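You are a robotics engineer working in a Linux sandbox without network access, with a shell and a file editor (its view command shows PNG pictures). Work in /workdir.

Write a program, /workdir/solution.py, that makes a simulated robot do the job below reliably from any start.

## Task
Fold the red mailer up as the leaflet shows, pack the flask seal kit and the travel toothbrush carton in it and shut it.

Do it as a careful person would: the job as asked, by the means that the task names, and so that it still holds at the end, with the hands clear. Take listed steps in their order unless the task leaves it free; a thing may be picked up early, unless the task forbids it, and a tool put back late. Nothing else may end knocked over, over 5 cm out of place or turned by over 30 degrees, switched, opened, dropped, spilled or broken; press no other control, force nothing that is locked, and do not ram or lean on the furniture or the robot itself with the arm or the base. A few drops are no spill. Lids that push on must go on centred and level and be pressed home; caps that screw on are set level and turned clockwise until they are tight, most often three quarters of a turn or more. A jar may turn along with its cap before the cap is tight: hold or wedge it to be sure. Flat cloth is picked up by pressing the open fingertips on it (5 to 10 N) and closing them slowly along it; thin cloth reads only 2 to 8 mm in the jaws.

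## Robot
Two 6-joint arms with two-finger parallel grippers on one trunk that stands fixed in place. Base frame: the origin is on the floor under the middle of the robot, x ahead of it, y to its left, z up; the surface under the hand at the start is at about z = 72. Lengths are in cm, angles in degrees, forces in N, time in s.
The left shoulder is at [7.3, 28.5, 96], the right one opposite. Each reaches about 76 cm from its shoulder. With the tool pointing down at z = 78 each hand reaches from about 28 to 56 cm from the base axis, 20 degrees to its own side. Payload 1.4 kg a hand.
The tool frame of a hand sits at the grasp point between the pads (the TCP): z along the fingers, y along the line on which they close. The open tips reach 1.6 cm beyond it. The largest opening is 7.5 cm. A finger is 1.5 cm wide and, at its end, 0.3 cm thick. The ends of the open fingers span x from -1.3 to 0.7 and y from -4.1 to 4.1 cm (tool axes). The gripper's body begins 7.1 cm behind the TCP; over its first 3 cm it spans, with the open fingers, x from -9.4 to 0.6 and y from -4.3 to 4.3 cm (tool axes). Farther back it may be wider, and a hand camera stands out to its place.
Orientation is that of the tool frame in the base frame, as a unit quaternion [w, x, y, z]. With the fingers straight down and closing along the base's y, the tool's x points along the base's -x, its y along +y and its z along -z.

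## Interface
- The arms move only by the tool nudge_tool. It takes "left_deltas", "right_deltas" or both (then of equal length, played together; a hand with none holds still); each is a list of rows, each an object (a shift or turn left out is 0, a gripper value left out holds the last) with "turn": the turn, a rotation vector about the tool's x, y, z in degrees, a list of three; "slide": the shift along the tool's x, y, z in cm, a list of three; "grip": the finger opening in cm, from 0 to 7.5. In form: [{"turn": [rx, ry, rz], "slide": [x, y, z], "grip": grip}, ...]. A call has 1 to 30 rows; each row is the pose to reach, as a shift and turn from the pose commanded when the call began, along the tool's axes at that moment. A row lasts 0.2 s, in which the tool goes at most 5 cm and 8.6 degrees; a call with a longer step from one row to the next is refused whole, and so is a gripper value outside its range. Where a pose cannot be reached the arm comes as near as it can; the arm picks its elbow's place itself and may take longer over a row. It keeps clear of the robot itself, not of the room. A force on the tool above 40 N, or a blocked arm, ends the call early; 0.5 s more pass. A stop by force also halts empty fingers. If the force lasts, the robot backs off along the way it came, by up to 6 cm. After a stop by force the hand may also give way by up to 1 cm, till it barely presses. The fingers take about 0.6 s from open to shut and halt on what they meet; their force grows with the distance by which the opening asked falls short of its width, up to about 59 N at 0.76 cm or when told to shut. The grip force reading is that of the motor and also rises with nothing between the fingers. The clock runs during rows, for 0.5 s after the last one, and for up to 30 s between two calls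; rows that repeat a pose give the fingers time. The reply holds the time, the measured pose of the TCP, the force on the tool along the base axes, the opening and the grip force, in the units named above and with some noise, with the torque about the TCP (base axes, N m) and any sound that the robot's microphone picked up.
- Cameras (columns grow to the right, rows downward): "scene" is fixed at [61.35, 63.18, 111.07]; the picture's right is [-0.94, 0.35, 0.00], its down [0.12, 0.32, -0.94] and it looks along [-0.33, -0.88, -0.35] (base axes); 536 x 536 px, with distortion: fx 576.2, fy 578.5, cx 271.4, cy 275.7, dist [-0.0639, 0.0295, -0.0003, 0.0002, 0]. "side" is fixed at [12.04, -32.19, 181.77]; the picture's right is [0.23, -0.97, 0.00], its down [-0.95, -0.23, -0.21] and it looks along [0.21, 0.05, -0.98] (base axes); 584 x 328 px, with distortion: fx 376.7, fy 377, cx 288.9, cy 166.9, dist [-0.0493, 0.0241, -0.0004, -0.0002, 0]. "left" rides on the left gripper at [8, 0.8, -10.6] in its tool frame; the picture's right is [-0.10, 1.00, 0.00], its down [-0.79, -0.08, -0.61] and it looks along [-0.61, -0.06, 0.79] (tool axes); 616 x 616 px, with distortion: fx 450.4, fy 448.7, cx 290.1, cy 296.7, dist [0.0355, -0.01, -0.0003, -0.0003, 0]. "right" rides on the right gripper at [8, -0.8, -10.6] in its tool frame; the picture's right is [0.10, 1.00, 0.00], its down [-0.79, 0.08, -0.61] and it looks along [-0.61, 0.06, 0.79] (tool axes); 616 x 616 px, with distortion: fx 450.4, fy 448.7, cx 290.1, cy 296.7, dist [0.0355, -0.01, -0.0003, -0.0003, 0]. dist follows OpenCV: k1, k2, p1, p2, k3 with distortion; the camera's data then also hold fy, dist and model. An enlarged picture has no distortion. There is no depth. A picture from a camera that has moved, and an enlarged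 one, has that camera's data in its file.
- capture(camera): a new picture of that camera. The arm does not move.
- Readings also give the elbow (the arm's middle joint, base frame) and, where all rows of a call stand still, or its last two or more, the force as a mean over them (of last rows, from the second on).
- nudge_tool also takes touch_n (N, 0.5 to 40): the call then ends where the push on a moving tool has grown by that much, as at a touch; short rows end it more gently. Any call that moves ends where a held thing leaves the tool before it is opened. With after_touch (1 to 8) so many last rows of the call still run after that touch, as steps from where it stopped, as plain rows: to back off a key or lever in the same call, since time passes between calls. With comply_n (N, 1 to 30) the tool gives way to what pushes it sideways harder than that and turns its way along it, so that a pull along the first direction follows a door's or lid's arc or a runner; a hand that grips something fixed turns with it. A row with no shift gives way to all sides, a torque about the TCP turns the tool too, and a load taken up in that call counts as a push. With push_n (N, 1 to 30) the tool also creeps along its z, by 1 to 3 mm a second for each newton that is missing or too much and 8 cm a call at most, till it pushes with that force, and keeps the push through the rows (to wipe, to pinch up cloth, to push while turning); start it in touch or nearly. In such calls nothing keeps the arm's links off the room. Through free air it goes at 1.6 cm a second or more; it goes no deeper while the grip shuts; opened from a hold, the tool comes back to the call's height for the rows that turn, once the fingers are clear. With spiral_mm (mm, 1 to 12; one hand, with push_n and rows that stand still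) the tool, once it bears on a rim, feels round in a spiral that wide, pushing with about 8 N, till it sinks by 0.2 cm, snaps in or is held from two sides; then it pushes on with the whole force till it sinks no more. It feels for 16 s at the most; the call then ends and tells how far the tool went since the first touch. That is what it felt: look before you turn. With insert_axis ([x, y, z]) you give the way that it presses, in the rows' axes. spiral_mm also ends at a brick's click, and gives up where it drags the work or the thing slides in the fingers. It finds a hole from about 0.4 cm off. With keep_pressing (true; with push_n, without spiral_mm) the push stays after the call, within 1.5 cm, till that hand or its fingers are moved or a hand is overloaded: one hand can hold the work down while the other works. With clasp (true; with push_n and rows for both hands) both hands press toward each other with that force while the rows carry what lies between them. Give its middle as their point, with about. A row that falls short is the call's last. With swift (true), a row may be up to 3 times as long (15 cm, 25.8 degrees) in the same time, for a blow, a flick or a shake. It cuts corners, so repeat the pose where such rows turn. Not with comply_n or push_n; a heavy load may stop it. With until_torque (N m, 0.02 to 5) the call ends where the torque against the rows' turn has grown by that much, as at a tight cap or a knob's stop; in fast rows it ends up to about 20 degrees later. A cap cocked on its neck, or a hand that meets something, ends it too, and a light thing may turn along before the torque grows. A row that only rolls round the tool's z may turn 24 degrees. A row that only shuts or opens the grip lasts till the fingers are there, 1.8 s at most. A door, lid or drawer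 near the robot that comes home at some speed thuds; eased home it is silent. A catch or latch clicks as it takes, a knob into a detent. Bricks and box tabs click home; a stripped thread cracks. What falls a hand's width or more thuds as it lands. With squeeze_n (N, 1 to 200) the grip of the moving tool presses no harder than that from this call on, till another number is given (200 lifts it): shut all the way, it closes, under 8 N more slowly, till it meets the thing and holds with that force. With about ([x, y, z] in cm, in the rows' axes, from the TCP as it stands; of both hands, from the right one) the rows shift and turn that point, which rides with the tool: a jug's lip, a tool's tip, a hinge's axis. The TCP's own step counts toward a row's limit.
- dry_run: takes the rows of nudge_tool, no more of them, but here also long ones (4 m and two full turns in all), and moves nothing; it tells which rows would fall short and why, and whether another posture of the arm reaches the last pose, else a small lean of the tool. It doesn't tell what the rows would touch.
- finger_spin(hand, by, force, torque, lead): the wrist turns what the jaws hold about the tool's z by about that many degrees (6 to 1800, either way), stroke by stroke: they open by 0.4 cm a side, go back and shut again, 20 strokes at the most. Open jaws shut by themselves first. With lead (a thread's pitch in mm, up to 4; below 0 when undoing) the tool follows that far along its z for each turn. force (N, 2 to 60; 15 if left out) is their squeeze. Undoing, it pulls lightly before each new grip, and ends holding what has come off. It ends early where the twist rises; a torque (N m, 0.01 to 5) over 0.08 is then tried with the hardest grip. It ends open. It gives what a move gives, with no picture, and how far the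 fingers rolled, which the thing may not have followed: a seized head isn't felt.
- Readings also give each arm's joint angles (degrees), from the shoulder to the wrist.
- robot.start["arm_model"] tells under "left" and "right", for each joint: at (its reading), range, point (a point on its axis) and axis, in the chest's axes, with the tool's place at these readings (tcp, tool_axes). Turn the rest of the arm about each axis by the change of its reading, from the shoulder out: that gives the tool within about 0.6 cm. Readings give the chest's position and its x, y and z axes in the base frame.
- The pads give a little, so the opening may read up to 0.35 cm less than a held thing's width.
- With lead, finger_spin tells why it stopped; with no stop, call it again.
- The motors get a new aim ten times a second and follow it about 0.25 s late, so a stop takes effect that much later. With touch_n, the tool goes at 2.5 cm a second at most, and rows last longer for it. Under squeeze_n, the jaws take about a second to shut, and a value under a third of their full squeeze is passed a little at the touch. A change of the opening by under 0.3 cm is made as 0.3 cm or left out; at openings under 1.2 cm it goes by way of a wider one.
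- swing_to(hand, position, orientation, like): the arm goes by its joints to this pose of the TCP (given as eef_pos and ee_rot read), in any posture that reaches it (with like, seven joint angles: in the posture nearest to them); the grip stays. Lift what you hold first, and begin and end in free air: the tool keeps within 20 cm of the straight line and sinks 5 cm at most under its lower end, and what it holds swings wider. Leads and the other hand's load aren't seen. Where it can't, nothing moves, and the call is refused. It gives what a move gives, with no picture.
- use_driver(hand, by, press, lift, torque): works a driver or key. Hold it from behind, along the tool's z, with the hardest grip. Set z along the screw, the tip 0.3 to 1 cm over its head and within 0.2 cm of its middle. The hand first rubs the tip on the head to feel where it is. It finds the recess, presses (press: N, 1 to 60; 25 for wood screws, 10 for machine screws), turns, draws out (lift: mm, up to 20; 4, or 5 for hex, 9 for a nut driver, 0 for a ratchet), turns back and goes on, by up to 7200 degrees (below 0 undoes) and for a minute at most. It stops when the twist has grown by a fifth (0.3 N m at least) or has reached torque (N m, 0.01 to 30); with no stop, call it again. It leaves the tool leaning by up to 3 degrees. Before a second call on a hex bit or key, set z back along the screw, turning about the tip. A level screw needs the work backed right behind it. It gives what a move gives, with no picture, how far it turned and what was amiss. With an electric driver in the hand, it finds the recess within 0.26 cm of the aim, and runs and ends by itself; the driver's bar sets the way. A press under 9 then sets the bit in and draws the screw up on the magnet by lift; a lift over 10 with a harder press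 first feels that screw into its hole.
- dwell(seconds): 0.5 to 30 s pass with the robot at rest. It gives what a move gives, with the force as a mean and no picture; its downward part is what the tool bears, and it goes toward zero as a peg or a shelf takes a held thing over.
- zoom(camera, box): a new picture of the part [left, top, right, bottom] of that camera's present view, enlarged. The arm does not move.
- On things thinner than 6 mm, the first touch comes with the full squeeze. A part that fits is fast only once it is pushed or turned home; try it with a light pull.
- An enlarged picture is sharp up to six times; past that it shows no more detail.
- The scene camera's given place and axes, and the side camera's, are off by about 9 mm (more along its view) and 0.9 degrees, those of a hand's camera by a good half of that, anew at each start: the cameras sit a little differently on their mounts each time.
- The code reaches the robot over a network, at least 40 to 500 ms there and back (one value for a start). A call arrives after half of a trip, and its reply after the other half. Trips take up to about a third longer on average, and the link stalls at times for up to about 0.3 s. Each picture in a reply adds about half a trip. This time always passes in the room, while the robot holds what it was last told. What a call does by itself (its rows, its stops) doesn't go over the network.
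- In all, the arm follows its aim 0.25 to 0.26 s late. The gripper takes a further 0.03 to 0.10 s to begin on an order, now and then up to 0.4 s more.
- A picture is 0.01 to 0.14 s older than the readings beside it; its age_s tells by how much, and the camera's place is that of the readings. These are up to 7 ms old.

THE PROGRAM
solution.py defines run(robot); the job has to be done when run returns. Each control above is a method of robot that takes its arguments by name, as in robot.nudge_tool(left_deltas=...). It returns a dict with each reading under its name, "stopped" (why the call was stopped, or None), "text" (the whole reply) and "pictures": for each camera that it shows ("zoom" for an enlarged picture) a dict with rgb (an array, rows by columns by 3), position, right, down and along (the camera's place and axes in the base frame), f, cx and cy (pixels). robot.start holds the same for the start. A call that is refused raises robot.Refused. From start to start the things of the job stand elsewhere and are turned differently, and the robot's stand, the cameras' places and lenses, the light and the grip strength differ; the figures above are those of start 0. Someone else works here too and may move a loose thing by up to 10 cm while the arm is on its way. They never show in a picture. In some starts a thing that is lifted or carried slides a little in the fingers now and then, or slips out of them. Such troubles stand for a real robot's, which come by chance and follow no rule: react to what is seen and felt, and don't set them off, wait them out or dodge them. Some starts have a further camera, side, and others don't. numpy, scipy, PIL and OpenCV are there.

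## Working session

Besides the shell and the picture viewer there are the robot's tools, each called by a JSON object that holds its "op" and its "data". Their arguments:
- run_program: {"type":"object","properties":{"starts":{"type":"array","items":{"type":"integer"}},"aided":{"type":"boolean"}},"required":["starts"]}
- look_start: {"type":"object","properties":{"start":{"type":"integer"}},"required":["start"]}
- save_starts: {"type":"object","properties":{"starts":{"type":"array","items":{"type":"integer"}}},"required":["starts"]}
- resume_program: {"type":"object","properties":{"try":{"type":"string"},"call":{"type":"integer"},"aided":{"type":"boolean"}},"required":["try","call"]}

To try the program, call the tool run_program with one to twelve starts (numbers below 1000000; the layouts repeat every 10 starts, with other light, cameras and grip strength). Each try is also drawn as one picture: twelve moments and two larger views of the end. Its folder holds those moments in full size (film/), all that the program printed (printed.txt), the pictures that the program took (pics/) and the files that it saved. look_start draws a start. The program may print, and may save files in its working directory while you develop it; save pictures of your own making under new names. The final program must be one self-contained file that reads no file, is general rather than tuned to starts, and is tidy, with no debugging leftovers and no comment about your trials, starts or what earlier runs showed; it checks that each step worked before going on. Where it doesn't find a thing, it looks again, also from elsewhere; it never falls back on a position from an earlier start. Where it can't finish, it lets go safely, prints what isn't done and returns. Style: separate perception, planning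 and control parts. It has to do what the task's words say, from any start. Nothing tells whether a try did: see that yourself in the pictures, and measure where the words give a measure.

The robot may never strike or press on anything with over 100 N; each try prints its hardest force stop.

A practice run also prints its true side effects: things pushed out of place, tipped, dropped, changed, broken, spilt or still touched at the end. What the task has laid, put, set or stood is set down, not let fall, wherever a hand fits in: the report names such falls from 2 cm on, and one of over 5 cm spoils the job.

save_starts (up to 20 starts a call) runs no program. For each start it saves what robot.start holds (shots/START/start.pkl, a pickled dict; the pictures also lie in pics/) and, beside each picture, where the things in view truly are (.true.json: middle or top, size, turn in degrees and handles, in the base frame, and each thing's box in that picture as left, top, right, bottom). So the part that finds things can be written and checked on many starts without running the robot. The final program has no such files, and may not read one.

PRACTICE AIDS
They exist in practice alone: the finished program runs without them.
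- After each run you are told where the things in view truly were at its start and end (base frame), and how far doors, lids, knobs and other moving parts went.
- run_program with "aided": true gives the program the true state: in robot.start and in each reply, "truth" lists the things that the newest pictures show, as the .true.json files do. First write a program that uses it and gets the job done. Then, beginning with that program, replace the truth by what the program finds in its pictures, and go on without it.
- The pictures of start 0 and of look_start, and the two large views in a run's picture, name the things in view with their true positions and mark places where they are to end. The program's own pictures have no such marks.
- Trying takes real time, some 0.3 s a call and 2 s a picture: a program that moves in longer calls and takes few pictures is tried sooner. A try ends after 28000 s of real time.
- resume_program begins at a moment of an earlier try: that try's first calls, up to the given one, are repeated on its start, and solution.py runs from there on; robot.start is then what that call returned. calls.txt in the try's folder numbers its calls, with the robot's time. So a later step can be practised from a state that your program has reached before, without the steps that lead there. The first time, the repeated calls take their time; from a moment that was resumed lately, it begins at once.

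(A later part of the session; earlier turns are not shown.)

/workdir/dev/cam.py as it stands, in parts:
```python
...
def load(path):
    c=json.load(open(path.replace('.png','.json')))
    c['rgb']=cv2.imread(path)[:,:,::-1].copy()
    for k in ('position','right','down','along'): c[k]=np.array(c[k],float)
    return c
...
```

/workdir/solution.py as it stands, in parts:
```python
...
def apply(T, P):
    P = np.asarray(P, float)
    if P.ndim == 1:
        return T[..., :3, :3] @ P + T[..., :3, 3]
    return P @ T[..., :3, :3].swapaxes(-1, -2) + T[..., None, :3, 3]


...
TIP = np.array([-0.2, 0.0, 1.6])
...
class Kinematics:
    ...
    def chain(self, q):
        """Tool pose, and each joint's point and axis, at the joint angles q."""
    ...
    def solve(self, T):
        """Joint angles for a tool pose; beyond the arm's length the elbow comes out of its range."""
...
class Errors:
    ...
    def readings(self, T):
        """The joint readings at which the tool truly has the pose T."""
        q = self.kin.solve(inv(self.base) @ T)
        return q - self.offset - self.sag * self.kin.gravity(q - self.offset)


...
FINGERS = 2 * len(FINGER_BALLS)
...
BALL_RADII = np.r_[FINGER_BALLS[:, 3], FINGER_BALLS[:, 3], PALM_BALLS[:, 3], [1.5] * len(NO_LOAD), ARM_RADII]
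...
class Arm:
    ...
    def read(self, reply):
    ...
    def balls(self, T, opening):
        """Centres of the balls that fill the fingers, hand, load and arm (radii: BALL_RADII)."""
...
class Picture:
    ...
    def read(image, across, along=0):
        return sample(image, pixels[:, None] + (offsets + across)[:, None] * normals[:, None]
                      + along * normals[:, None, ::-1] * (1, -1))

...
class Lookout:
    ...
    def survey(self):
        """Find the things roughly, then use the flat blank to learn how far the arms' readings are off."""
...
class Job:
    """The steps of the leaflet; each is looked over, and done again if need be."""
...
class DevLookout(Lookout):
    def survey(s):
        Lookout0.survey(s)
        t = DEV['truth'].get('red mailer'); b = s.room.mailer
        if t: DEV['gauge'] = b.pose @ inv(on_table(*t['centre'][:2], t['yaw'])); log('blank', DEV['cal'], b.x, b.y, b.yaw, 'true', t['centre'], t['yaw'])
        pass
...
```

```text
truly, parts that move: red mailer right front ear turns from 90 (shut) to 0 (open) degrees: -0 at the start, -21.2 to 139.7 on the way, 89.4 at the end; red mailer right outer wall turns from 90 (shut) to 0 (open) degrees: -0 at the start, -0 to 90.4 on the way, 89.6 at the end; red mailer front wall turns from 90 (shut) to 0 (open) degrees: 0 at the start, 0 to 145.7 on the way, 89.2 at the end; red mailer right wall top turns from 90 (shut) to 0 (open) degrees: -0 at the start, -0 to 97.4 on the way, 85.4 at the end; red mailer right inner wall turns from 90 (shut) to 0 (open) degrees: -0 at the start, -0 to 111 on the way, 93.9 at the end; red mailer left front ear turns from 90 (shut) to 0 (open) degrees: -0 at the start, -21.2 to 156.1 on the way, 89.5 at the end; red mailer left inner wall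 turns from 90 (shut) to 0 (open) degrees: -0 at the start, -0 to 111.4 on the way, 94.2 at the end; red mailer left wall top turns from 90 (shut) to 0 (open) degrees: -0 at the start, -0 to 92 on the way, 85.1 at the end

start 33: the program ran to its end; ended at 47 s after 20 calls; force stops 0; side effects: none; picture: runs/094_start33/film.png
truly, at the start (base frame, cm): red mailer middle [45.6, -2.0, 72.1], turned -33.0 degrees; flask seal kit middle [36.4, 27.3, 72.9], turned 81.0 degrees; red mailer inside top [45.8, -1.6, 72.3], turned -33.0 degrees; travel toothbrush carton middle [45.0, -31.4, 72.9], turned 48.0 degrees; red mailer left inner wall middle [28.9, 8.8, 72.1], turned to -0.0 degrees (shut 90.0, open 0.0); red mailer left wall top middle [31.8, 7.0, 72.1], turned to -0.0 degrees (shut 90.0, open 0.0); red mailer front wall middle [41.1, -8.9, 72.1], turned to 0.0 degrees (shut 90.0, open 0.0); red mailer left outer wall middle [34.7, 5.1, 72.1], turned to -0.0 degrees (shut 90.0, open 0.0); red mailer left back ear middle [40.2, 11.3, 72.1], turned to 0.0 degrees (shut 90.0, open 0.0); red mailer left front ear middle [31.3, -2.4, 72.1], turned to -0.0 degrees (shut 90.0, open 0.0); red mailer right front ear middle [51.1, -15.2, 72.1], turned to -0.0 degrees (shut 90.0, open 0.0); red mailer left lid wing middle [45.3, 17.8, 72.1], turned to 0.0 degrees (shut 90.0, open 0.0); red mailer back wall middle [50.1, 5.0, 72.1], turned to -0.0 degrees (shut 90.0, open 0.0); red mailer right outer wall middle [56.6, -9.0, 72.1], turned to -0.0 degrees (shut 90.0, open 0.0); red mailer lid middle [54.5, 11.9, 72.1], turned to -0.0 degrees (shut 90.0, open 0.0); red mailer right wall top middle [59.5, -10.9, 72.1], turned to -0.0 degrees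 (shut 90.0, open 0.0)
truly, at the end (base frame, cm): red mailer middle [45.6, -2.0, 72.1], turned -33.0 degrees; flask seal kit middle [36.4, 27.3, 72.9], turned 81.0 degrees; red mailer inside top [45.8, -1.6, 72.3], turned -33.0 degrees; travel toothbrush carton middle [45.0, -31.4, 72.9], turned 48.0 degrees; red mailer left inner wall middle [28.9, 8.8, 72.1], turned to -0.0 degrees (shut 90.0, open 0.0); red mailer left wall top middle [31.8, 7.0, 72.1], turned to -0.0 degrees (shut 90.0, open 0.0); red mailer left back ear middle [40.2, 11.3, 72.1], turned to 0.0 degrees (shut 90.0, open 0.0); red mailer left outer wall middle [34.7, 5.1, 72.1], turned to -0.0 degrees (shut 90.0, open 0.0); red mailer left lid wing middle [45.3, 17.8, 72.1], turned to 0.0 degrees (shut 90.0, open 0.0); red mailer right front ear middle [51.1, -15.2, 72.1], turned to -0.0 degrees (shut 90.0, open 0.0); red mailer left front ear middle [31.3, -2.4, 72.1], turned to -0.0 degrees (shut 90.0, open 0.0); red mailer front wall middle [41.1, -8.9, 72.1], turned to 0.0 degrees (shut 90.0, open 0.0); red mailer back wall middle [50.1, 5.0, 72.1], turned to -0.0 degrees (shut 90.0, open 0.0); red mailer lid middle [54.5, 11.9, 72.1], turned to -0.0 degrees (shut 90.0, open 0.0); red mailer tuck flap middle [58.8, 18.4, 72.1], turned to -0.0 degrees (shut 90.0, open 0.0); red mailer right outer wall middle [56.6, -9.0, 72.1], turned to -0.0 degrees (shut 90.0, open 0.0)
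truly, parts that move: red mailer left inner wall turns from 90 (shut) to 0 (open) degrees: -0 at the start, -0 to -0 on the way, -0 at the end; red mailer left wall top turns from 90 (shut) to 0 (open) degrees: -0 at the start, -0 to -0 on the way, -0 at the end; red mailer front wall turns from 90 (shut) to 0 (open) degrees: 0 at the start, 0 to 0 on the way, 0 at the end; red mailer left outer wall turns from 90 (shut) to 0 (open) degrees: -0 at the start, -0 to -0 on the way, -0 at the end; red mailer left back ear turns from 90 (shut) to 0 (open) degrees: 0 at the start, 0 to 0 on the way, 0 at the end; red mailer left front ear turns from 90 (shut) to 0 (open) degrees: -0 at the start, -0 to -0 on the way, -0 at the end; red mailer right front ear turns from 90 (shut) to 0 (open) degrees: -0 at the start, -0 to -0 on the way, -0 at the end; red mailer left lid wing turns from 90 (shut) to 0 (open) degrees: 0 at the start, 0 to 0 on the way, 0 at the end

start 34: the program ran to its end; ended at 1671 s after 606 calls; force stops 0; side effects: none; picture: runs/094_start34/film.png
truly, at the start (base frame, cm): red mailer middle [45.6, 6.1, 72.1], turned -102.0 degrees; flask seal kit middle [56.2, 40.2, 72.9], turned -168.0 degrees; red mailer inside top [46.0, 6.0, 72.3], turned -102.0 degrees; travel toothbrush carton middle [52.6, -21.5, 72.9], turned -156.0 degrees; red mailer right front ear middle [35.1, -3.6, 72.1], turned to -0.0 degrees (shut 90.0, open 0.0); red mailer right wall top middle [42.0, -10.0, 72.1], turned to -0.0 degrees (shut 90.0, open 0.0); red mailer right outer wall middle [42.8, -6.6, 72.1], turned to -0.0 degrees (shut 90.0, open 0.0); red mailer right inner wall middle [41.3, -13.3, 72.1], turned to -0.0 degrees (shut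 90.0, open 0.0); red mailer front wall middle [37.5, 7.9, 72.1], turned to 0.0 degrees (shut 90.0, open 0.0); red mailer right back ear middle [51.0, -7.1, 72.1], turned to 0.0 degrees (shut 90.0, open 0.0); red mailer back wall middle [53.7, 4.3, 72.1], turned to -0.0 degrees (shut 90.0, open 0.0); red mailer left front ear middle [40.2, 19.4, 72.1], turned to -0.0 degrees (shut 90.0, open 0.0); red mailer right lid wing middle [59.3, -8.2, 72.1], turned to 0.0 degrees (shut 90.0, open 0.0); red mailer left outer wall middle [48.4, 18.8, 72.1], turned to -0.0 degrees (shut 90.0, open 0.0); red mailer lid middle [61.6, 2.6, 72.1], turned to -0.0 degrees (shut 90.0, open 0.0); red mailer left wall top middle [49.1, 22.2, 72.1], turned to -0.0 degrees (shut 90.0, open 0.0)
truly, at the end (base frame, cm): red mailer middle [39.3, 1.2, 72.1], turned -58.0 degrees; flask seal kit middle [39.3, 1.2, 73.2], turned -148.0 degrees; red mailer inside top [39.6, 1.4, 72.3], turned -58.0 degrees; travel toothbrush carton middle [38.5, 1.2, 75.0], turned -57.0 degrees; red mailer left wall top middle [34.2, 9.3, 78.5], turned to 85.7 degrees (shut 90.0, open 0.0); red mailer left back ear middle [36.6, 10.8, 75.1], turned to 89.5 degrees (shut 90.0, open 0.0); red mailer left outer wall middle [34.0, 9.6, 75.3], turned to 89.6 degrees (shut 90.0, open 0.0); red mailer left inner wall middle [34.4, 8.9, 75.4], turned to 93.7 degrees (shut 90.0, open 0.0); red mailer left lid wing middle [34.8, 8.6, 75.9], turned to 91.4 degrees (shut 90.0, open 0.0); red mailer left front ear middle [31.7, 7.7, 75.2], turned to 89.4 degrees (shut 90.0, open 0.0); red mailer right front ear middle [41.9, -8.4, 75.2], turned to 89.4 degrees (shut 90.0, open 0.0); red mailer right wall top middle [44.3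, -6.9, 78.5], turned to 85.5 degrees (shut 90.0, open 0.0); red mailer right outer wall middle [44.5, -7.1, 75.3], turned to 89.6 degrees (shut 90.0, open 0.0); red mailer right inner wall middle [44.1, -6.5, 75.4], turned to 93.9 degrees (shut 90.0, open 0.0); red mailer right lid wing middle [44.0, -6.1, 75.9], turned to 89.1 degrees (shut 90.0, open 0.0); red mailer right back ear middle [46.7, -5.4, 75.1], turned to 89.5 degrees (shut 90.0, open 0.0)
truly, parts that move: red mailer right front ear turns from 90 (shut) to 0 (open) degrees: -0 at the start, -18.1 to 141.4 on the way, 89.4 at the end; red mailer right wall top turns from 90 (shut) to 0 (open) degrees: -0 at the start, -0 to 98.2 on the way, 85.5 at the end; red mailer right outer wall turns from 90 (shut) to 0 (open) degrees: -0 at the start, -6 to 90.4 on the way, 89.6 at the end; red mailer right inner wall turns from 90 (shut) to 0 (open) degrees: -0 at the start, -0 to 111.2 on the way, 93.9 at the end; red mailer front wall turns from 90 (shut) to 0 (open) degrees: 0 at the start, 0 to 144.5 on the way, 89.2 at the end; red mailer right back ear turns from 90 (shut) to 0 (open) degrees: 0 at the start, -26.1 to 141.4 on the way, 89.5 at the end; red mailer back wall turns from 90 (shut) to 0 (open) degrees: -0 at the start, -0 to 145.8 on the way, 91.2 at the end; red mailer left front ear turns from 90 (shut) to 0 (open) degrees: -0 at the start, -18.1 to 147.2 on the way, 89.4 at the end

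start 35: the program ran to its end; ended at 1807 s after 627 calls; force stops 0; side effects: none; picture: runs/094_start35/film.png
truly, at the start (base frame, cm): red mailer middle [37.6, -3.2, 72.1], turned -121.0 degrees; flask seal kit middle [39.0, 17.9, 72.9], turned 44.0 degrees; red mailer inside top [37.9, -3.4, 72.3], turned -121.0 degrees; travel toothbrush carton middle [36.4, -32.4, 72.9], turned -157.0 degrees; red mailer right back ear middle [38.6, -17.5, 72.1], turned to 0.0 degrees (shut 90.0, open 0.0); red mailer right lid wing middle [46.1, -21.0, 72.1], turned to 0.0 degrees (shut 90.0, open 0.0); red mailer right wall top middle [29.2, -17.4, 72.1], turned to -0.0 degrees (shut 90.0, open 0.0); red mailer right outer wall middle [31.0, -14.4, 72.1], turned to -0.0 degrees (shut 90.0, open 0.0); red mailer right inner wall middle [27.5, -20.3, 72.1], turned to -0.0 degrees (shut 90.0, open 0.0); red mailer lid middle [51.7, -11.6, 72.1], turned to -0.0 degrees (shut 90.0, open 0.0); red mailer back wall middle [44.7, -7.4, 72.1], turned to -0.0 degrees (shut 90.0, open 0.0); red mailer tuck flap middle [58.4, -15.5, 72.1], turned to -0.0 degrees (shut 90.0, open 0.0); red mailer right front ear middle [24.6, -9.2, 72.1], turned to -0.0 degrees (shut 90.0, open 0.0); red mailer front wall middle [30.4, 1.0, 72.1], turned to 0.0 degrees (shut 90.0, open 0.0); red mailer left front ear middle [36.5, 11.1, 72.1], turned to -0.0 degrees (shut 90.0, open 0.0); red mailer left outer wall middle [44.2, 8.0, 72.1], turned to -0.0 degrees (shut 90.0, open 0.0)
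truly, at the end (base frame, cm): red mailer middle [41.1, 1.4, 72.1], turned -58.0 degrees; flask seal kit middle [41.3, 1.7, 73.2], turned 32.0 degrees; red mailer inside top [41.5, 1.6, 72.3], turned -58.0 degrees; travel toothbrush carton middle [40.5, 1.5, 75.0], turned -58.0 degrees; red mailer left wall top middle [36.1, 9.5, 78.5], turned to 85.3 degrees (shut 90.0, open 0.0); red mailer left back ear middle [38.5, 11.0, 75.1], turned to 89.5 degrees (shut 90.0, open 0.0); red mailer left outer wall middle [35.9, 9.8, 75.3], turned to 89.6 degrees (shut 90.0, open 0.0); red mailer left inner wall middle [36.3, 9.2, 75.4], turned to 94.0 degrees (shut 90.0, open 0.0); red mailer left lid wing middle [36.6, 8.9, 75.9], turned to 89.1 degrees (shut 90.0, open 0.0); red mailer left front ear middle [33.6, 8.0, 75.2], turned to 89.4 degrees (shut 90.0, open 0.0); red mailer right front ear middle [43.7, -8.2, 75.2], turned to 89.4 degrees (shut 90.0, open 0.0); red mailer right wall top middle [46.1, -6.6, 78.5], turned to 86.5 degrees (shut 90.0, open 0.0); red mailer right outer wall middle [46.3, -6.9, 75.3], turned to 89.6 degrees (shut 90.0, open 0.0); red mailer right inner wall middle [45.9, -6.3, 75.4], turned to 92.8 degrees (shut 90.0, open 0.0); red mailer front wall middle [36.7, -1.3, 75.3], turned to 89.2 degrees (shut 90.0, open 0.0); red mailer tuck flap middle [37.0, -1.1, 75.2], turned to 88.1 degrees (shut 90.0, open 0.0)
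truly, parts that move: red mailer right back ear turns from 90 (shut) to 0 (open) degrees: 0 at the start, -27 to 144.7 on the way, 89.5 at the end; red mailer right lid wing turns from 90 (shut) to 0 (open) degrees: 0 at the start, 0 to 146.7 on the way, 89.1 at the end; red mailer right wall top turns from 90 (shut) to 0 (open) degrees: -0 at the start, -0 to 96.3 on the way, 86.5 at the end; red mailer right outer wall turns from 90 (shut) to 0 (open) degrees: -0 at the start, -0 to 90.4 on the way, 89.6 at the end; red mailer right inner wall turns from 90 (shut) to 0 (open) degrees: -0 at the start, -0 to 111.1 on the way, 92.8 at the end; red mailer lid turns from 90 (shut) to 0 (open) degrees: -0 at the start, -24.8 to 91.5 on the way, 91.5 at the end; red mailer back wall turns from 90 (shut) to 0 (open) degrees: -0 at the start, -0 to 146.1 on the way, 91.2 at the end; red mailer tuck flap turns from 90 (shut) to 0 (open) degrees: -0 at the start, -0 to 112.3 on the way, 88.1 at the end

start 36: the program ran to its end; ended at 1560 s after 587 calls; force stops 0; side effects: none; picture: runs/094_start36/film.png
truly, at the start (base frame, cm): red mailer middle [44.7, -3.1, 72.1], turned 180.0 degrees; flask seal kit middle [55.3, 23.2, 72.9], turned 89.0 degrees; red mailer inside top [44.7, -3.5, 72.3], turned 180.0 degrees; travel toothbrush carton middle [39.6, -40.7, 72.9], turned 108.0 degrees; red mailer right front ear middle [33.0, 5.1, 72.1], turned to -0.0 degrees (shut 90.0, open 0.0); red mailer right outer wall middle [31.7, -3.1, 72.1], turned to -0.0 degrees (shut 90.0, open 0.0); red mailer right wall top middle [28.2, -3.1, 72.1], turned to -0.0 degrees (shut 90.0, open 0.0); red mailer front wall middle [44.7, 5.2, 72.1],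 turned to 0.0 degrees (shut 90.0, open 0.0); red mailer right inner wall middle [24.8, -3.1, 72.1], turned to -0.0 degrees (shut 90.0, open 0.0); red mailer right back ear middle [33.0, -11.2, 72.1], turned to 0.0 degrees (shut 90.0, open 0.0); red mailer back wall middle [44.7, -11.4, 72.1], turned to -0.0 degrees (shut 90.0, open 0.0); red mailer left front ear middle [56.5, 5.0, 72.1], turned to -0.0 degrees (shut 90.0, open 0.0); red mailer left outer wall middle [57.7, -3.1, 72.1], turned to -0.0 degrees (shut 90.0, open 0.0); red mailer right lid wing middle [33.7, -19.5, 72.1], turned to 0.0 degrees (shut 90.0, open 0.0); red mailer lid middle [44.7, -19.5, 72.1], turned to -0.0 degrees (shut 90.0, open 0.0); red mailer left back ear middle [56.5, -11.3, 72.1], turned to 0.0 degrees (shut 90.0, open 0.0)
truly, at the end (base frame, cm): red mailer middle [40.7, 0.5, 72.1], turned -60.0 degrees; flask seal kit middle [40.8, 0.8, 73.2], turned -147.0 degrees; travel toothbrush carton middle [40.0, 0.3, 75.0], turned -60.0 degrees; red mailer left wall top middle [36.0, 8.8, 78.5], turned to 84.9 degrees (shut 90.0, open 0.0); red mailer left back ear middle [38.4, 10.2, 75.1], turned to 89.5 degrees (shut 90.0, open 0.0); red mailer left outer wall middle [35.8, 9.1, 75.3], turned to 89.6 degrees (shut 90.0, open 0.0); red mailer left inner wall middle [36.2, 8.4, 75.4], turned to 94.4 degrees (shut 90.0, open 0.0); red mailer left lid wing middle [36.5, 8.2, 75.9], turned to 89.1 degrees (shut 90.0, open 0.0); red mailer left front ear middle [33.4, 7.3, 75.2], turned to 89.4 degrees (shut 90.0, open 0.0); red mailer right front ear middle [42.9, -9.2, 75.2], turned to 89.4 degrees (shut 90.0, open 0.0); red mailer right wall top middle [45.4, -7.8, 78.5], turned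 to 84.9 degrees (shut 90.0, open 0.0); red mailer right outer wall middle [45.6, -8.1, 75.3], turned to 89.6 degrees (shut 90.0, open 0.0); red mailer right inner wall middle [45.2, -7.4, 75.4], turned to 94.4 degrees (shut 90.0, open 0.0); red mailer right lid wing middle [45.2, -7.0, 75.9], turned to 89.1 degrees (shut 90.0, open 0.0); leaflet middle [72.7, -43.6, 85.3], turned -93.0 degrees; red mailer front wall middle [36.2, -2.1, 75.3], turned to 89.2 degrees (shut 90.0, open 0.0)
truly, parts that move: red mailer right front ear turns from 90 (shut) to 0 (open) degrees: -0 at the start, -14.5 to 139.6 on the way, 89.4 at the end; red mailer right outer wall turns from 90 (shut) to 0 (open) degrees: -0 at the start, -0 to 90.4 on the way, 89.6 at the end; red mailer right wall top turns from 90 (shut) to 0 (open) degrees: -0 at the start, -0 to 93 on the way, 84.9 at the end; red mailer front wall turns from 90 (shut) to 0 (open) degrees: 0 at the start, 0 to 143.3 on the way, 89.2 at the end; red mailer right inner wall turns from 90 (shut) to 0 (open) degrees: -0 at the start, -0 to 111.2 on the way, 94.4 at the end; red mailer right back ear turns from 90 (shut) to 0 (open) degrees: 0 at the start, -27.4 to 142.8 on the way, 89.5 at the end; red mailer back wall turns from 90 (shut) to 0 (open) degrees: -0 at the start, -0 to 146.3 on the way, 91.2 at the end; red mailer left front ear turns from 90 (shut) to 0 (open) degrees: -0 at the start, -14.5 to 154.1 on the way, 89.4 at the end

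start 37: the program ran to its end; ended at 1572 s after 593 calls; force stops 0; side effects: none; picture: runs/094_start37/film.png
truly, at the start (base frame, cm): red mailer middle [45.8, -12.2, 72.1], turned -125.0 degrees; flask seal kit middle [41.7, 11.8, 72.9], turned -44.0 degrees; red mailer inside top [46.2, -12.5, 72.3], turned -125.0 degrees; travel toothbrush carton middle [46.1, -41.4, 72.9], turned -32.0 degrees; red mailer right inner wall middle [34.4, -28.5, 72.1], turned to -0.0 degrees (shut 90.0, open 0.0); red mailer right wall top middle [36.4, -25.7, 72.1], turned to -0.0 degrees (shut 90.0, open 0.0); red mailer right outer wall middle [38.4, -22.9, 72.1], turned to -0.0 degrees (shut 90.0, open 0.0); red mailer right back ear middle [45.8, -26.5, 72.1], turned to 0.0 degrees (shut 90.0, open 0.0)
truly, at the end (base frame, cm): red mailer middle [38.7, 0.2, 72.1], turned -60.0 degrees; flask seal kit middle [39.0, 0.4, 73.2], turned 31.0 degrees; red mailer inside top [39.1, 0.4, 72.3], turned -60.0 degrees; travel toothbrush carton middle [38.8, 0.0, 75.0], turned 120.0 degrees; red mailer left wall top middle [34.0, 8.4, 78.5], turned to 85.6 degrees (shut 90.0, open 0.0); red mailer left back ear middle [36.4, 9.8, 75.1], turned to 89.5 degrees (shut 90.0, open 0.0); red mailer left outer wall middle [33.8, 8.7, 75.3], turned to 89.6 degrees (shut 90.0, open 0.0); red mailer left inner wall middle [34.2, 8.1, 75.4], turned to 93.7 degrees (shut 90.0, open 0.0); red mailer left lid wing middle [34.5, 7.8, 75.9], turned to 89.1 degrees (shut 90.0, open 0.0); red mailer right front ear middle [41.0, -9.5, 75.2], turned to 89.4 degrees (shut 90.0, open 0.0); red mailer left front ear middle [31.5, 7.0, 75.2], turned to 89.4 degrees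 (shut 90.0, open 0.0); red mailer right wall top middle [43.5, -8.1, 78.5], turned to 85.5 degrees (shut 90.0, open 0.0); red mailer right outer wall middle [43.7, -8.4, 75.3], turned to 89.6 degrees (shut 90.0, open 0.0); red mailer right inner wall middle [43.3, -7.7, 75.4], turned to 93.8 degrees (shut 90.0, open 0.0); red mailer right lid wing middle [43.2, -7.3, 75.9], turned to 89.1 degrees (shut 90.0, open 0.0); red mailer right back ear middle [45.9, -6.6, 75.1], turned to 89.5 degrees (shut 90.0, open 0.0)
truly, parts that move: red mailer right inner wall turns from 90 (shut) to 0 (open) degrees: -0 at the start, -0 to 109.9 on the way, 93.8 at the end; red mailer right wall top turns from 90 (shut) to 0 (open) degrees: -0 at the start, -0 to 98.2 on the way, 85.5 at the end; red mailer right outer wall turns from 90 (shut) to 0 (open) degrees: -0 at the start, -0 to 90.4 on the way, 89.6 at the end; red mailer right back ear turns from 90 (shut) to 0 (open) degrees: 0 at the start, -27.9 to 145.8 on the way, 89.5 at the end; red mailer right front ear turns from 90 (shut) to 0 (open) degrees: -0 at the start, -18.9 to 140.7 on the way, 89.4 at the end; red mailer right lid wing turns from 90 (shut) to 0 (open) degrees: 0 at the start, 0 to 145.4 on the way, 89.1 at the end; red mailer back wall turns from 90 (shut) to 0 (open) degrees: -0 at the start, -0 to 146.9 on the way, 91.2 at the end; red mailer lid turns from 90 (shut) to 0 (open) degrees: -0 at the start, -25.6 to 91.5 on the way, 91.4 at the end

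start 38: the program ran to its end; ended at 1608 s after 582 calls; force stops 0; side effects: none; picture: runs/094_start38/film.png
truly, at the start (base frame, cm): red mailer middle [35.9, 4.6, 72.1], turned -110.0 degrees; flask seal kit middle [39.0, 37.0, 72.9], turned 34.0 degrees; red mailer inside top [36.3, 4.4, 72.3], turned -110.0 degrees; travel toothbrush carton middle [41.1, -35.6, 72.9], turned 34.0 degrees; red mailer right outer wall middle [31.5, -7.7, 72.1], turned to -0.0 degrees (shut 90.0, open 0.0); red mailer right wall top middle [30.3, -10.9, 72.1], turned to -0.0 degrees (shut 90.0, open 0.0); red mailer right inner wall middle [29.1, -14.1, 72.1], turned to -0.0 degrees (shut 90.0, open 0.0); red mailer right back ear middle [39.6, -9.3, 72.1], turned to 0.0 degrees (shut 90.0, open 0.0); red mailer right front ear middle [24.2, -3.7, 72.1], turned to -0.0 degrees (shut 90.0, open 0.0); red mailer back wall middle [43.7, 1.7, 72.1], turned to -0.0 degrees (shut 90.0, open 0.0); red mailer right lid wing middle [47.6, -11.4, 72.1], turned to 0.0 degrees (shut 90.0, open 0.0); red mailer front wall middle [28.1, 7.4, 72.1], turned to 0.0 degrees (shut 90.0, open 0.0); red mailer lid middle [51.4, -1.1, 72.1], turned to -0.0 degrees (shut 90.0, open 0.0); red mailer left back ear middle [47.6, 12.8, 72.1], turned to 0.0 degrees (shut 90.0, open 0.0); red mailer left outer wall middle [40.4, 16.8, 72.1], turned to -0.0 degrees (shut 90.0, open 0.0); red mailer left front ear middle [32.3, 18.4, 72.1], turned to -0.0 degrees (shut 90.0, open 0.0)
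truly, at the end (base frame, cm): red mailer middle [39.7, 0.2, 72.1], turned -59.0 degrees; flask seal kit middle [39.9, 0.1, 73.2], turned 30.0 degrees; red mailer inside top [40.1, 0.4, 72.3], turned -59.0 degrees; travel toothbrush carton middle [39.0, 0.0, 75.0], turned 121.0 degrees; red mailer left wall top middle [34.8, 8.3, 78.5], turned to 85.0 degrees (shut 90.0, open 0.0); red mailer left back ear middle [37.2, 9.8, 75.1], turned to 89.5 degrees (shut 90.0, open 0.0); red mailer left outer wall middle [34.6, 8.6, 75.3], turned to 89.6 degrees (shut 90.0, open 0.0); red mailer right front ear middle [42.1, -9.5, 75.2], turned to 89.4 degrees (shut 90.0, open 0.0); red mailer left inner wall middle [35.0, 8.0, 75.4], turned to 94.3 degrees (shut 90.0, open 0.0); red mailer left lid wing middle [35.3, 7.7, 75.9], turned to 89.1 degrees (shut 90.0, open 0.0); red mailer right wall top middle [44.7, -7.9, 78.5], turned to 88.3 degrees (shut 90.0, open 0.0); red mailer left front ear middle [32.3, 6.8, 75.2], turned to 89.5 degrees (shut 90.0, open 0.0); red mailer right outer wall middle [44.8, -8.2, 75.3], turned to 89.6 degrees (shut 90.0, open 0.0); red mailer right inner wall middle [44.5, -7.6, 75.4], turned to 91.0 degrees (shut 90.0, open 0.0); red mailer right back ear middle [47.1, -6.5, 75.1], turned to 89.5 degrees (shut 90.0, open 0.0); red mailer front wall middle [35.3, -2.5, 75.3], turned to 89.2 degrees (shut 90.0, open 0.0)
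truly, parts that move: red mailer right outer wall turns from 90 (shut) to 0 (open) degrees: -0 at the start, -0 to 90.4 on the way, 89.6 at the end; red mailer right wall top turns from 90 (shut) to 0 (open) degrees: -0 at the start, -0 to 98.1 on the way, 88.3 at the end; red mailer right inner wall turns from 90 (shut) to 0 (open) degrees: -0 at the start, -0 to 107.8 on the way, 91 at the end; red mailer right back ear turns from 90 (shut) to 0 (open) degrees: 0 at the start, -27.9 to 143.7 on the way, 89.5 at the end; red mailer right front ear turns from 90 (shut) to 0 (open) degrees: -0 at the start, -16.2 to 140.6 on the way, 89.4 at the end; red mailer back wall turns from 90 (shut) to 0 (open) degrees: -0 at the start, -0 to 146.9 on the way, 91.2 at the end; red mailer right lid wing turns from 90 (shut) to 0 (open) degrees: 0 at the start, 0 to 144.6 on the way, 89.1 at the end; red mailer front wall turns from 90 (shut) to 0 (open) degrees: 0 at the start, 0 to 143.8 on the way, 89.2 at the end

start 39: the program ran to its end; ended at 1727 s after 597 calls; force stops 0; side effects: none; picture: runs/094_start39/film.png
truly, at the start (base frame, cm): red mailer middle [48.9, 11.5, 72.1], turned -146.0 degrees; flask seal kit middle [43.0, 41.6, 72.9], turned -86.0 degrees; red mailer inside top [49.1, 11.2, 72.3], turned -146.0 degrees; travel toothbrush carton middle [32.0, -31.7, 72.9], turned 136.0 degrees; red mailer right front ear middle [34.5, 11.6, 72.1], turned to -0.0 degrees (shut 90.0, open 0.0); red mailer front wall middle [44.2, 18.4, 72.1], turned to 0.0 degrees (shut 90.0, open 0.0); red mailer right outer wall middle [38.1, 4.2, 72.1], turned to -0.0 degrees (shut 90.0, open 0.0); red mailer right wall top middle [35.2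, 2.2, 72.1], turned to -0.0 degrees (shut 90.0, open 0.0); red mailer left front ear middle [53.9, 24.9, 72.1], turned to -0.0 degrees (shut 90.0, open 0.0); red mailer right inner wall middle [32.4, 0.3, 72.1], turned to -0.0 degrees (shut 90.0, open 0.0); red mailer right back ear middle [43.8, -1.8, 72.1], turned to 0.0 degrees (shut 90.0, open 0.0); red mailer left outer wall middle [59.6, 18.9, 72.1], turned to -0.0 degrees (shut 90.0, open 0.0); leaflet middle [67.4, -35.8, 85.3], turned -107.0 degrees; red mailer back wall middle [53.6, 4.7, 72.1], turned to -0.0 degrees (shut 90.0, open 0.0); red mailer left wall top middle [62.5, 20.9, 72.1], turned to -0.0 degrees (shut 90.0, open 0.0); red mailer left back ear middle [63.2, 11.5, 72.1], turned to 0.0 degrees (shut 90.0, open 0.0)
truly, at the end (base frame, cm): red mailer middle [41.2, 0.0, 72.1], turned -60.0 degrees; flask seal kit middle [41.3, 0.0, 73.2], turned -150.0 degrees; red mailer inside top [41.6, 0.3, 72.3], turned -60.0 degrees; travel toothbrush carton middle [40.7, 0.1, 75.0], turned -59.0 degrees; red mailer left wall top middle [36.4, 8.3, 78.5], turned to 85.6 degrees (shut 90.0, open 0.0); red mailer left back ear middle [38.8, 9.7, 75.1], turned to 89.5 degrees (shut 90.0, open 0.0); red mailer left outer wall middle [36.2, 8.5, 75.3], turned to 89.6 degrees (shut 90.0, open 0.0); leaflet middle [67.4, -36.0, 85.3], turned -107.0 degrees; red mailer left inner wall middle [36.6, 7.9, 75.4], turned to 93.7 degrees (shut 90.0, open 0.0); red mailer left lid wing middle [36.9, 7.7, 75.9], turned to 89.1 degrees (shut 90.0, open 0.0); red mailer right front ear middle [43.5, -9.6, 75.2], turned to 89.4 degrees (shut 90.0, open 0.0); red mailer left front ear middle [33.9, 6.8, 75.2], turned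 to 89.4 degrees (shut 90.0, open 0.0); red mailer right wall top middle [46.1, -8.2, 78.5], turned to 88.6 degrees (shut 90.0, open 0.0); red mailer right outer wall middle [46.2, -8.4, 75.3], turned to 89.6 degrees (shut 90.0, open 0.0); red mailer right inner wall middle [45.9, -7.8, 75.4], turned to 90.8 degrees (shut 90.0, open 0.0); red mailer right lid wing middle [45.8, -7.4, 75.9], turned to 89.1 degrees (shut 90.0, open 0.0)
truly, parts that move: red mailer right front ear turns from 90 (shut) to 0 (open) degrees: -0 at the start, -15.9 to 139.3 on the way, 89.4 at the end; red mailer front wall turns from 90 (shut) to 0 (open) degrees: 0 at the start, 0 to 143.8 on the way, 89.2 at the end; red mailer right outer wall turns from 90 (shut) to 0 (open) degrees: -0 at the start, -0 to 90.4 on the way, 89.6 at the end; red mailer right wall top turns from 90 (shut) to 0 (open) degrees: -0 at the start, -0 to 98.2 on the way, 88.6 at the end; red mailer left front ear turns from 90 (shut) to 0 (open) degrees: -0 at the start, -15.9 to 154.9 on the way, 89.4 at the end; red mailer right inner wall turns from 90 (shut) to 0 (open) degrees: -0 at the start, -0 to 111.1 on the way, 90.8 at the end; red mailer right back ear turns from 90 (shut) to 0 (open) degrees: 0 at the start, -24.7 to 141.9 on the way, 89.5 at the end; red mailer left outer wall turns from 90 (shut) to 0 (open) degrees: -0 at the start, -0 to 90.4 on the way, 89.6 at the end
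```

```bash
cd /workdir; dev/sm 094 170; for n in 30 31 32 34 35 36 37 38 39; do echo "-- $n"; tail -4 runs/094_start$n/log.txt | cut -c1-170; done; echo; cat runs/094_start33/log.txt; cat runs/094_start33/printed.txt
```

```text
--- start*: 
-- 30
#572  box 40.2 0.6 -59 err(-0.1 0.2 0)    g(-0.2 -0.1 1.2 -90) p(-0.4 -0.3 3.0 1)
== _close [] 0 call 572 t 1534.4
#617  box 40.2 0.4 -60 err(0.1 0.1 -0)  lid=91/92 flap=88/88  g(-0.1 -0.2 1.2 89) p(-0.3 -0.4 3.0 0)
DONE call 619 t 1637.7
-- 31
#585  box 40.1 0.4 -59 err(-0.1 0.2 -0)    g(0.2 0.3 1.2 89) p(0.4 -0.3 3.0 -4)
== _close [] 0 call 585 t 1632.3
#622  box 40.1 0.3 -59 err(0.0 0.1 -0)  lid=90/91 flap=86/88  g(0.2 0.3 1.2 89) p(0.4 -0.3 3.0 -4)
DONE call 624 t 1732.4
-- 32
#647  box 39.0 0.0 -59 err(0.0 -0.1 1)  lid=41/42 flap=79/80  g(-0.3 0.3 1.2 -89) p(1.6 -0.5 3.0 -3)
== _close [] 1 call 647 t 1705.8
#683  box 39.0 0.0 -59 err(-0.0 -0.1 1)  lid=90/92 flap=87/88  g(-0.3 0.3 1.2 -89) p(1.6 -0.4 3.0 -3)
DONE call 685 t 1798.7
-- 34
#560  box 39.9 0.6 -58 err(0.2 0.0 1)    g(0.1 0.0 1.2 -90) p(-0.2 -0.6 3.0 1)
== _close [] 0 call 560 t 1565.3
#604  box 39.9 0.7 -58 err(0.1 0.0 1)  lid=88/92 flap=88/88  g(-0.0 -0.0 1.2 -90) p(-0.4 -0.7 3.0 1)
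DONE call 606 t 1671.2
-- 35
== _close [] 0 call 568 t 1679.0
stopped stopped in row 3 (left hand): the held thing left the tool; the commanded pose is now the measured one
#625  box 40.2 0.9 -59 err(0.0 0.1 -1)  lid=90/92 flap=88/88  g(-0.1 0.3 1.2 -90) p(-0.4 -0.5 3.0 0)
DONE call 627 t 1807.2
-- 36
#537  box 40.1 0.6 -59 err(-0.1 0.0 0)    g(-0.2 0.3 1.2 -86) p(-0.1 -0.7 3.0 0)
== _close [] 0 call 537 t 1453.6
#585  box 40.0 0.6 -60 err(0.0 0.0 -0)  lid=88/91 flap=89/88  g(-0.2 0.2 1.2 -87) p(-0.2 -0.7 3.0 0)
DONE call 587 t 1559.5
-- 37
#543  box 39.8 0.6 -60 err(0.1 -0.0 0)    g(-0.0 0.1 1.2 -89) p(0.2 -0.2 3.0 0)
== _close [] 0 call 543 t 1467.7
#591  box 39.2 0.5 -60 err(0.0 0.0 0)  lid=88/91 flap=88/88  g(-0.0 0.4 1.2 -89) p(0.2 -0.0 3.0 0)
DONE call 593 t 1571.8
-- 38
#538  box 40.0 0.5 -59 err(-0.2 0.1 -0)    g(0.1 0.0 1.2 89) p(-0.4 -0.6 3.0 0)
== _close [] 0 call 538 t 1506.4
#580  box 39.6 0.2 -59 err(-0.0 0.1 0)  lid=88/91 flap=88/88  g(0.2 0.1 1.2 89) p(-0.2 -0.7 3.0 0)
DONE call 582 t 1608.0
-- 39
#559  box 40.0 0.3 -59 err(-0.0 -0.0 -1)    g(0.1 0.0 1.2 89) p(-0.3 -0.4 3.0 0)
== _close [] 0 call 559 t 1625.8
#595  box 40.0 0.3 -59 err(-0.0 0.0 -0)  lid=87/91 flap=88/88  g(0.0 0.1 1.2 -90) p(-0.3 -0.4 3.0 1)
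DONE call 597 t 1727.2

>> 17  left hand out of reach, approached as far as the arm can: row 5 (row 5: the arm would meet the robot's body; short by 0.3 cm and 4.0 degrees)
FAILED finding the things an arm has fallen short of its way move:1092 play:2261 play:1076 _send:1066dev/sm: line 3: printf: 094: invalid octal number
grep: /workdir/runs/000_start*/log.txt: No such file or directory
grep: /workdir/runs/000_start*/log.txt: No such file or directory
```

View /workdir/runs/094_start33/film.png

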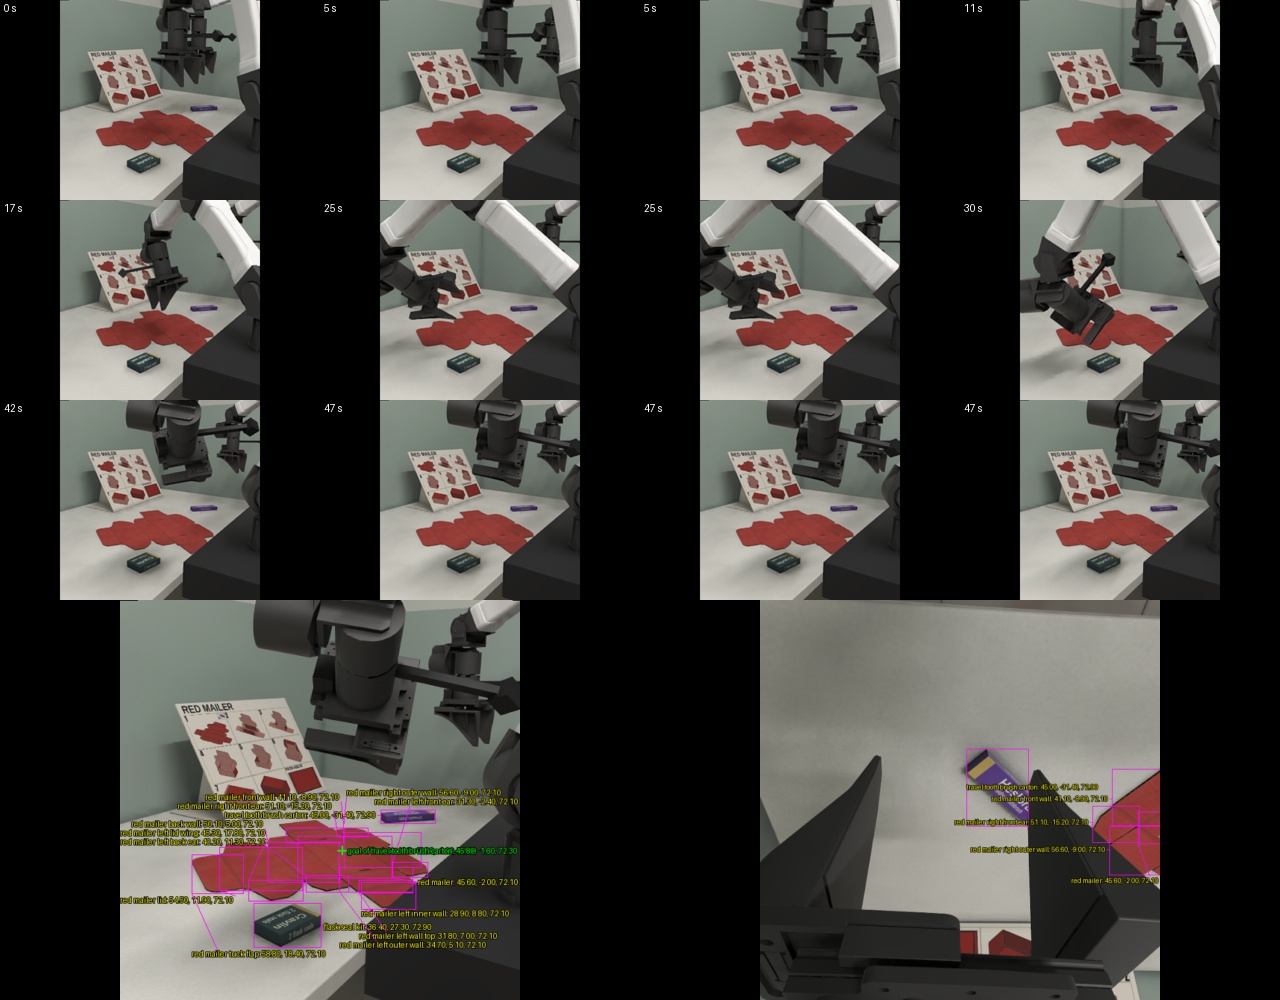

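```bash
cd /workdir && dev/sm 94 170; tail -25 runs/094_start33/calls.txt | cut -c1-200; tail -12 runs/094_start33/verbose.txt | cut -c1-200; grep -h "out of reach" runs/0[6-9]*/verbose.txt | cut -c1-220 | tail -20
```

```text
--- start30: DONE call 619 t 1637.7
--- start31: DONE call 624 t 1732.4
TROUBLE the travel toothbrush carton has slipped out of the fingers logged:2340 _put_in:2097 _carry:1815
   inside purple False 459  g(0.1 0.3 1.2 -90)
--- start32: DONE call 685 t 1798.7
TROUBLE the side wall has sprung open logged:2340 _roll_side:2079
--- start33: FAILED finding the things an arm has fallen short of its way move:1092 play:2261 play:1076 _send:1066
>> 17  left hand out of reach, approached as far as the arm can: row 5 (row 5: the arm would meet the robot's body; short by 0.3 cm and 4.0 degrees)
--- start34: DONE call 606 t 1671.2
   !! arms gap 0.9 _press_home
   !! arms gap 0.82 _press_home
--- start35: DONE call 627 t 1807.2
TROUBLE the side wall has sprung open logged:2340 _roll_side:2079
--- start36: DONE call 587 t 1559.5
--- start37: DONE call 593 t 1571.8
--- start38: DONE call 582 t 1608.0
#518  box 41.0 -0.8 -92 err(-0.4 0.0 -0) BAD lid=-13/-8 flap=64/62  g(0.1 0.0 1.2 89) p(-0.3 -0.7 3.0 0)
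--- start39: DONE call 597 t 1727.2
   !! arms gap 0.9 _press_home
1 5.0 s nudge_tool
2 5.9 s swing_to
3 9.7 s nudge_tool
4 10.6 s swing_to
5 10.9 s capture
6 17.0 s nudge_tool
7 17.1 s capture
8 20.2 s nudge_tool
9 20.4 s capture
10 25.1 s nudge_tool
11 25.3 s capture
12 30.1 s nudge_tool
13 30.3 s capture
14 34.4 s nudge_tool
15 34.5 s capture
16 42.0 s nudge_tool
17 43.6 s nudge_tool
18 44.5 s swing_to
19 45.8 s nudge_tool
20 47.1 s nudge_tool
>> 17  left hand out of reach, approached as far as the arm can: row 5 (row 5: the arm would meet the robot's body; short by 0.3 cm and 4.0 degrees)
FAILED finding the things an arm has fallen short of its way move:1092 play:2261 play:1076 _send:1066
      19 l at [-31.4, 9.0, 25.9] aim [-31.4, 9.0, 25.9] F [0, -2, -2] o 7.51
      20 r at [6.3, -41.6, 18.0] aim [6.4, -41.5, 18.0] F [4, 1, 0] o 7.51
>> 156 _raise_front left hand out of reach, approached as far as the arm can: row 3 (row 3: the arm would meet the other arm; short by 0.5 cm and 1.0 degrees)
TROUBLE the move ended early: out of reach sweep:1670 move:1072 play:2209 play:1065
>> 178 _raise_front left hand out of reach, approached as far as the arm can: row 13 (row 13: the arm would meet the other arm; short by 0.5 cm and 0.0 degrees)
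TROUBLE the move ended early: out of reach sweep:1670 move:1072 play:2209 play:1065
>> 174 _raise_front left hand out of reach, approached as far as the arm can: row 12 (row 12: the arm would meet the other arm; short by 0.3 cm and 0.0 degrees)
TROUBLE the move ended early: out of reach sweep:1670 move:1072 play:2209 play:1065
>> 17  left hand out of reach, approached as far as the arm can: row 5 (row 5: the arm would meet the robot's body; short by 0.3 cm and 4.0 degrees)
```

```bash
cd /workdir && ls runs/094_start33 runs/094_start33/pics; cat > /tmp/t.py <<'E'
import glob,pickle,json
exec(compile(''.join(open(f).read() for f in sorted(glob.glob('/workdir/src/[a-j]_*.py'))),'solution.py','exec'))
st=pickle.load(open('/workdir/runs/094_start33/start.pkl','rb'))
class Robot:
    class Refused(Exception): pass
    start=st
    def __getattr__(s,k): return lambda **kw: dict(text='',stopped=None)
Rig0=Rig; n=[0]
def own(a,T):
    C=a.balls(T,7.5)[:FINGERS+26]; _,p,_=a.kin.chain(a.kin.solve(T)); line=np.linspace(p[1],p[2],20)
    d=np.linalg.norm(C[:,None]-line,axis=-1)-BALL_RADII[:FINGERS+26,None]; i,j=np.unravel_index(d.argmin(),d.shape)
    return '%.1f(%d@%d)'%(d.min(),i-FINGERS,j)
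class Rig(Rig0):
    def picture(s,c): n[0]+=1; return None
    def _send(s,rows,options):
        Rig0._send(s,rows,options); n[0]+=1
        for a,steps in rows.items():
            a.pose=a.aim; a.q=a.errors.readings(a.aim)
            print(n[0],a.name,len(steps),np.round(apply(a.aim,TIP),1),np.round(a.q),[own(a,t.pose) for t in steps[::max(1,len(steps)//6)]])
        if n[0]>18: raise SystemExit
job=Job(Robot()); job.eyes.survey()
E
python3 /tmp/t.py
```

```text
runs/094_start33:
calls.txt
film
film.png
log.txt
pics
printed.txt
solution.py
start.pkl
verbose.txt

runs/094_start33/pics:
000_left.json
000_left.png
000_right.json
000_right.png
000_scene.json
000_scene.png
000_side.json
000_side.png
007_left.json
007_left.png
010_left.json
010_left.png
012_left.json
012_left.png
015_left.json
015_left.png
018_left.json
018_left.png
020_left.json
020_left.png
1 right 15 [ 32. -40.  90.] [-18.  12. 106.  62.  90. -18.] ['16.4(25@13)', '15.8(25@12)', '15.3(25@11)', '14.9(25@10)', '14.7(25@9)', '14.7(25@9)', '14.8(25@8)', '15.1(25@7)']
2 left 13 [33.5 -0.7 89.7] [43. 38. 69. 75. 90. 69.] ['17.8(25@12)', '19.3(25@13)', '20.7(25@14)', '22.0(25@16)', '22.8(19@19)', '22.7(19@19)', '22.7(19@19)']
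4 left 26 [42.1 11.1 82.7] [ 30.  45.  72.  72.  81. -88.] ['22.7(19@19)', '18.4(25@17)', '16.1(25@16)', '17.7(25@16)', '22.2(25@17)', '22.9(19@19)', '23.0(19@19)']
6 left 11 [56.6 15.1 86.7] [ 20.  54.  49.  63.  89. -57.] ['23.1(19@19)', '23.2(19@19)', '23.2(19@19)', '23.3(19@19)', '23.4(19@19)', '23.4(19@19)', '23.5(19@19)', '23.6(19@19)', '23.7(19@19)', '23.7(19@19)', '23.7(19@19)']
8 left 19 [41.5 23.5 86.8] [-11.  49.  79.  75.  41.  -9.] ['23.6(19@19)', '23.5(19@19)', '23.3(19@19)', '21.4(25@16)', '18.8(25@15)', '16.3(25@14)', '15.5(25@14)']
10 left 20 [39.2 25.1 86.5] [-22.  29. 120.  36.  35.  60.] ['15.5(25@14)', '15.7(25@13)', '16.1(25@12)', '16.7(25@12)', '17.4(25@11)', '18.2(25@11)', '18.8(25@10)']
12 left 16 [35.9 21.2 83.7] [-17.  22. 152. -12.  34. 104.] ['19.0(25@10)', '19.5(25@9)', '19.8(25@9)', '20.0(25@8)', '20.1(25@8)', '19.5(19@4)', '18.3(19@3)', '17.7(19@2)']
14 left 30 [25.  21.5 98.8] [-26. -27. 140.  59.  34.  25.] ['17.6(19@2)', '17.0(19@2)', '16.3(19@3)', '12.8(-40@0)', '12.1(-40@0)', '11.4(25@8)']
15 left 30 [31.2 28.8 91.2] [-24. -21. 144.  43.  39. -98.] ['6.5(25@6)', '3.0(25@3)', '3.4(25@0)', '8.4(25@0)', '10.6(-1@0)', '11.9(-1@0)']
16 left 14 [33.6 27.2 80.5] [-18.   2. 158.  -3.  41. -88.] ['14.6(-2@0)', '15.3(18@1)', '15.2(19@2)', '15.0(19@1)', '14.7(19@1)', '14.4(19@1)', '14.2(19@0)']
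18 left 20 [34.8 22.4 85.7] [ 37. -11. 159.  -5. 114. -75.] ['14.2(19@0)', '13.9(19@1)', '13.8(19@1)', '13.7(19@1)', '13.6(19@1)', '13.6(19@1)', '13.6(19@1)']
20 left 30 [33.9 11.2 90.5] [ 35.  -9. 132.  23. 101.  50.] ['14.0(19@1)', '15.8(19@2)', '16.5(25@0)', '12.8(25@0)', '11.8(25@0)', '15.0(25@0)']
```

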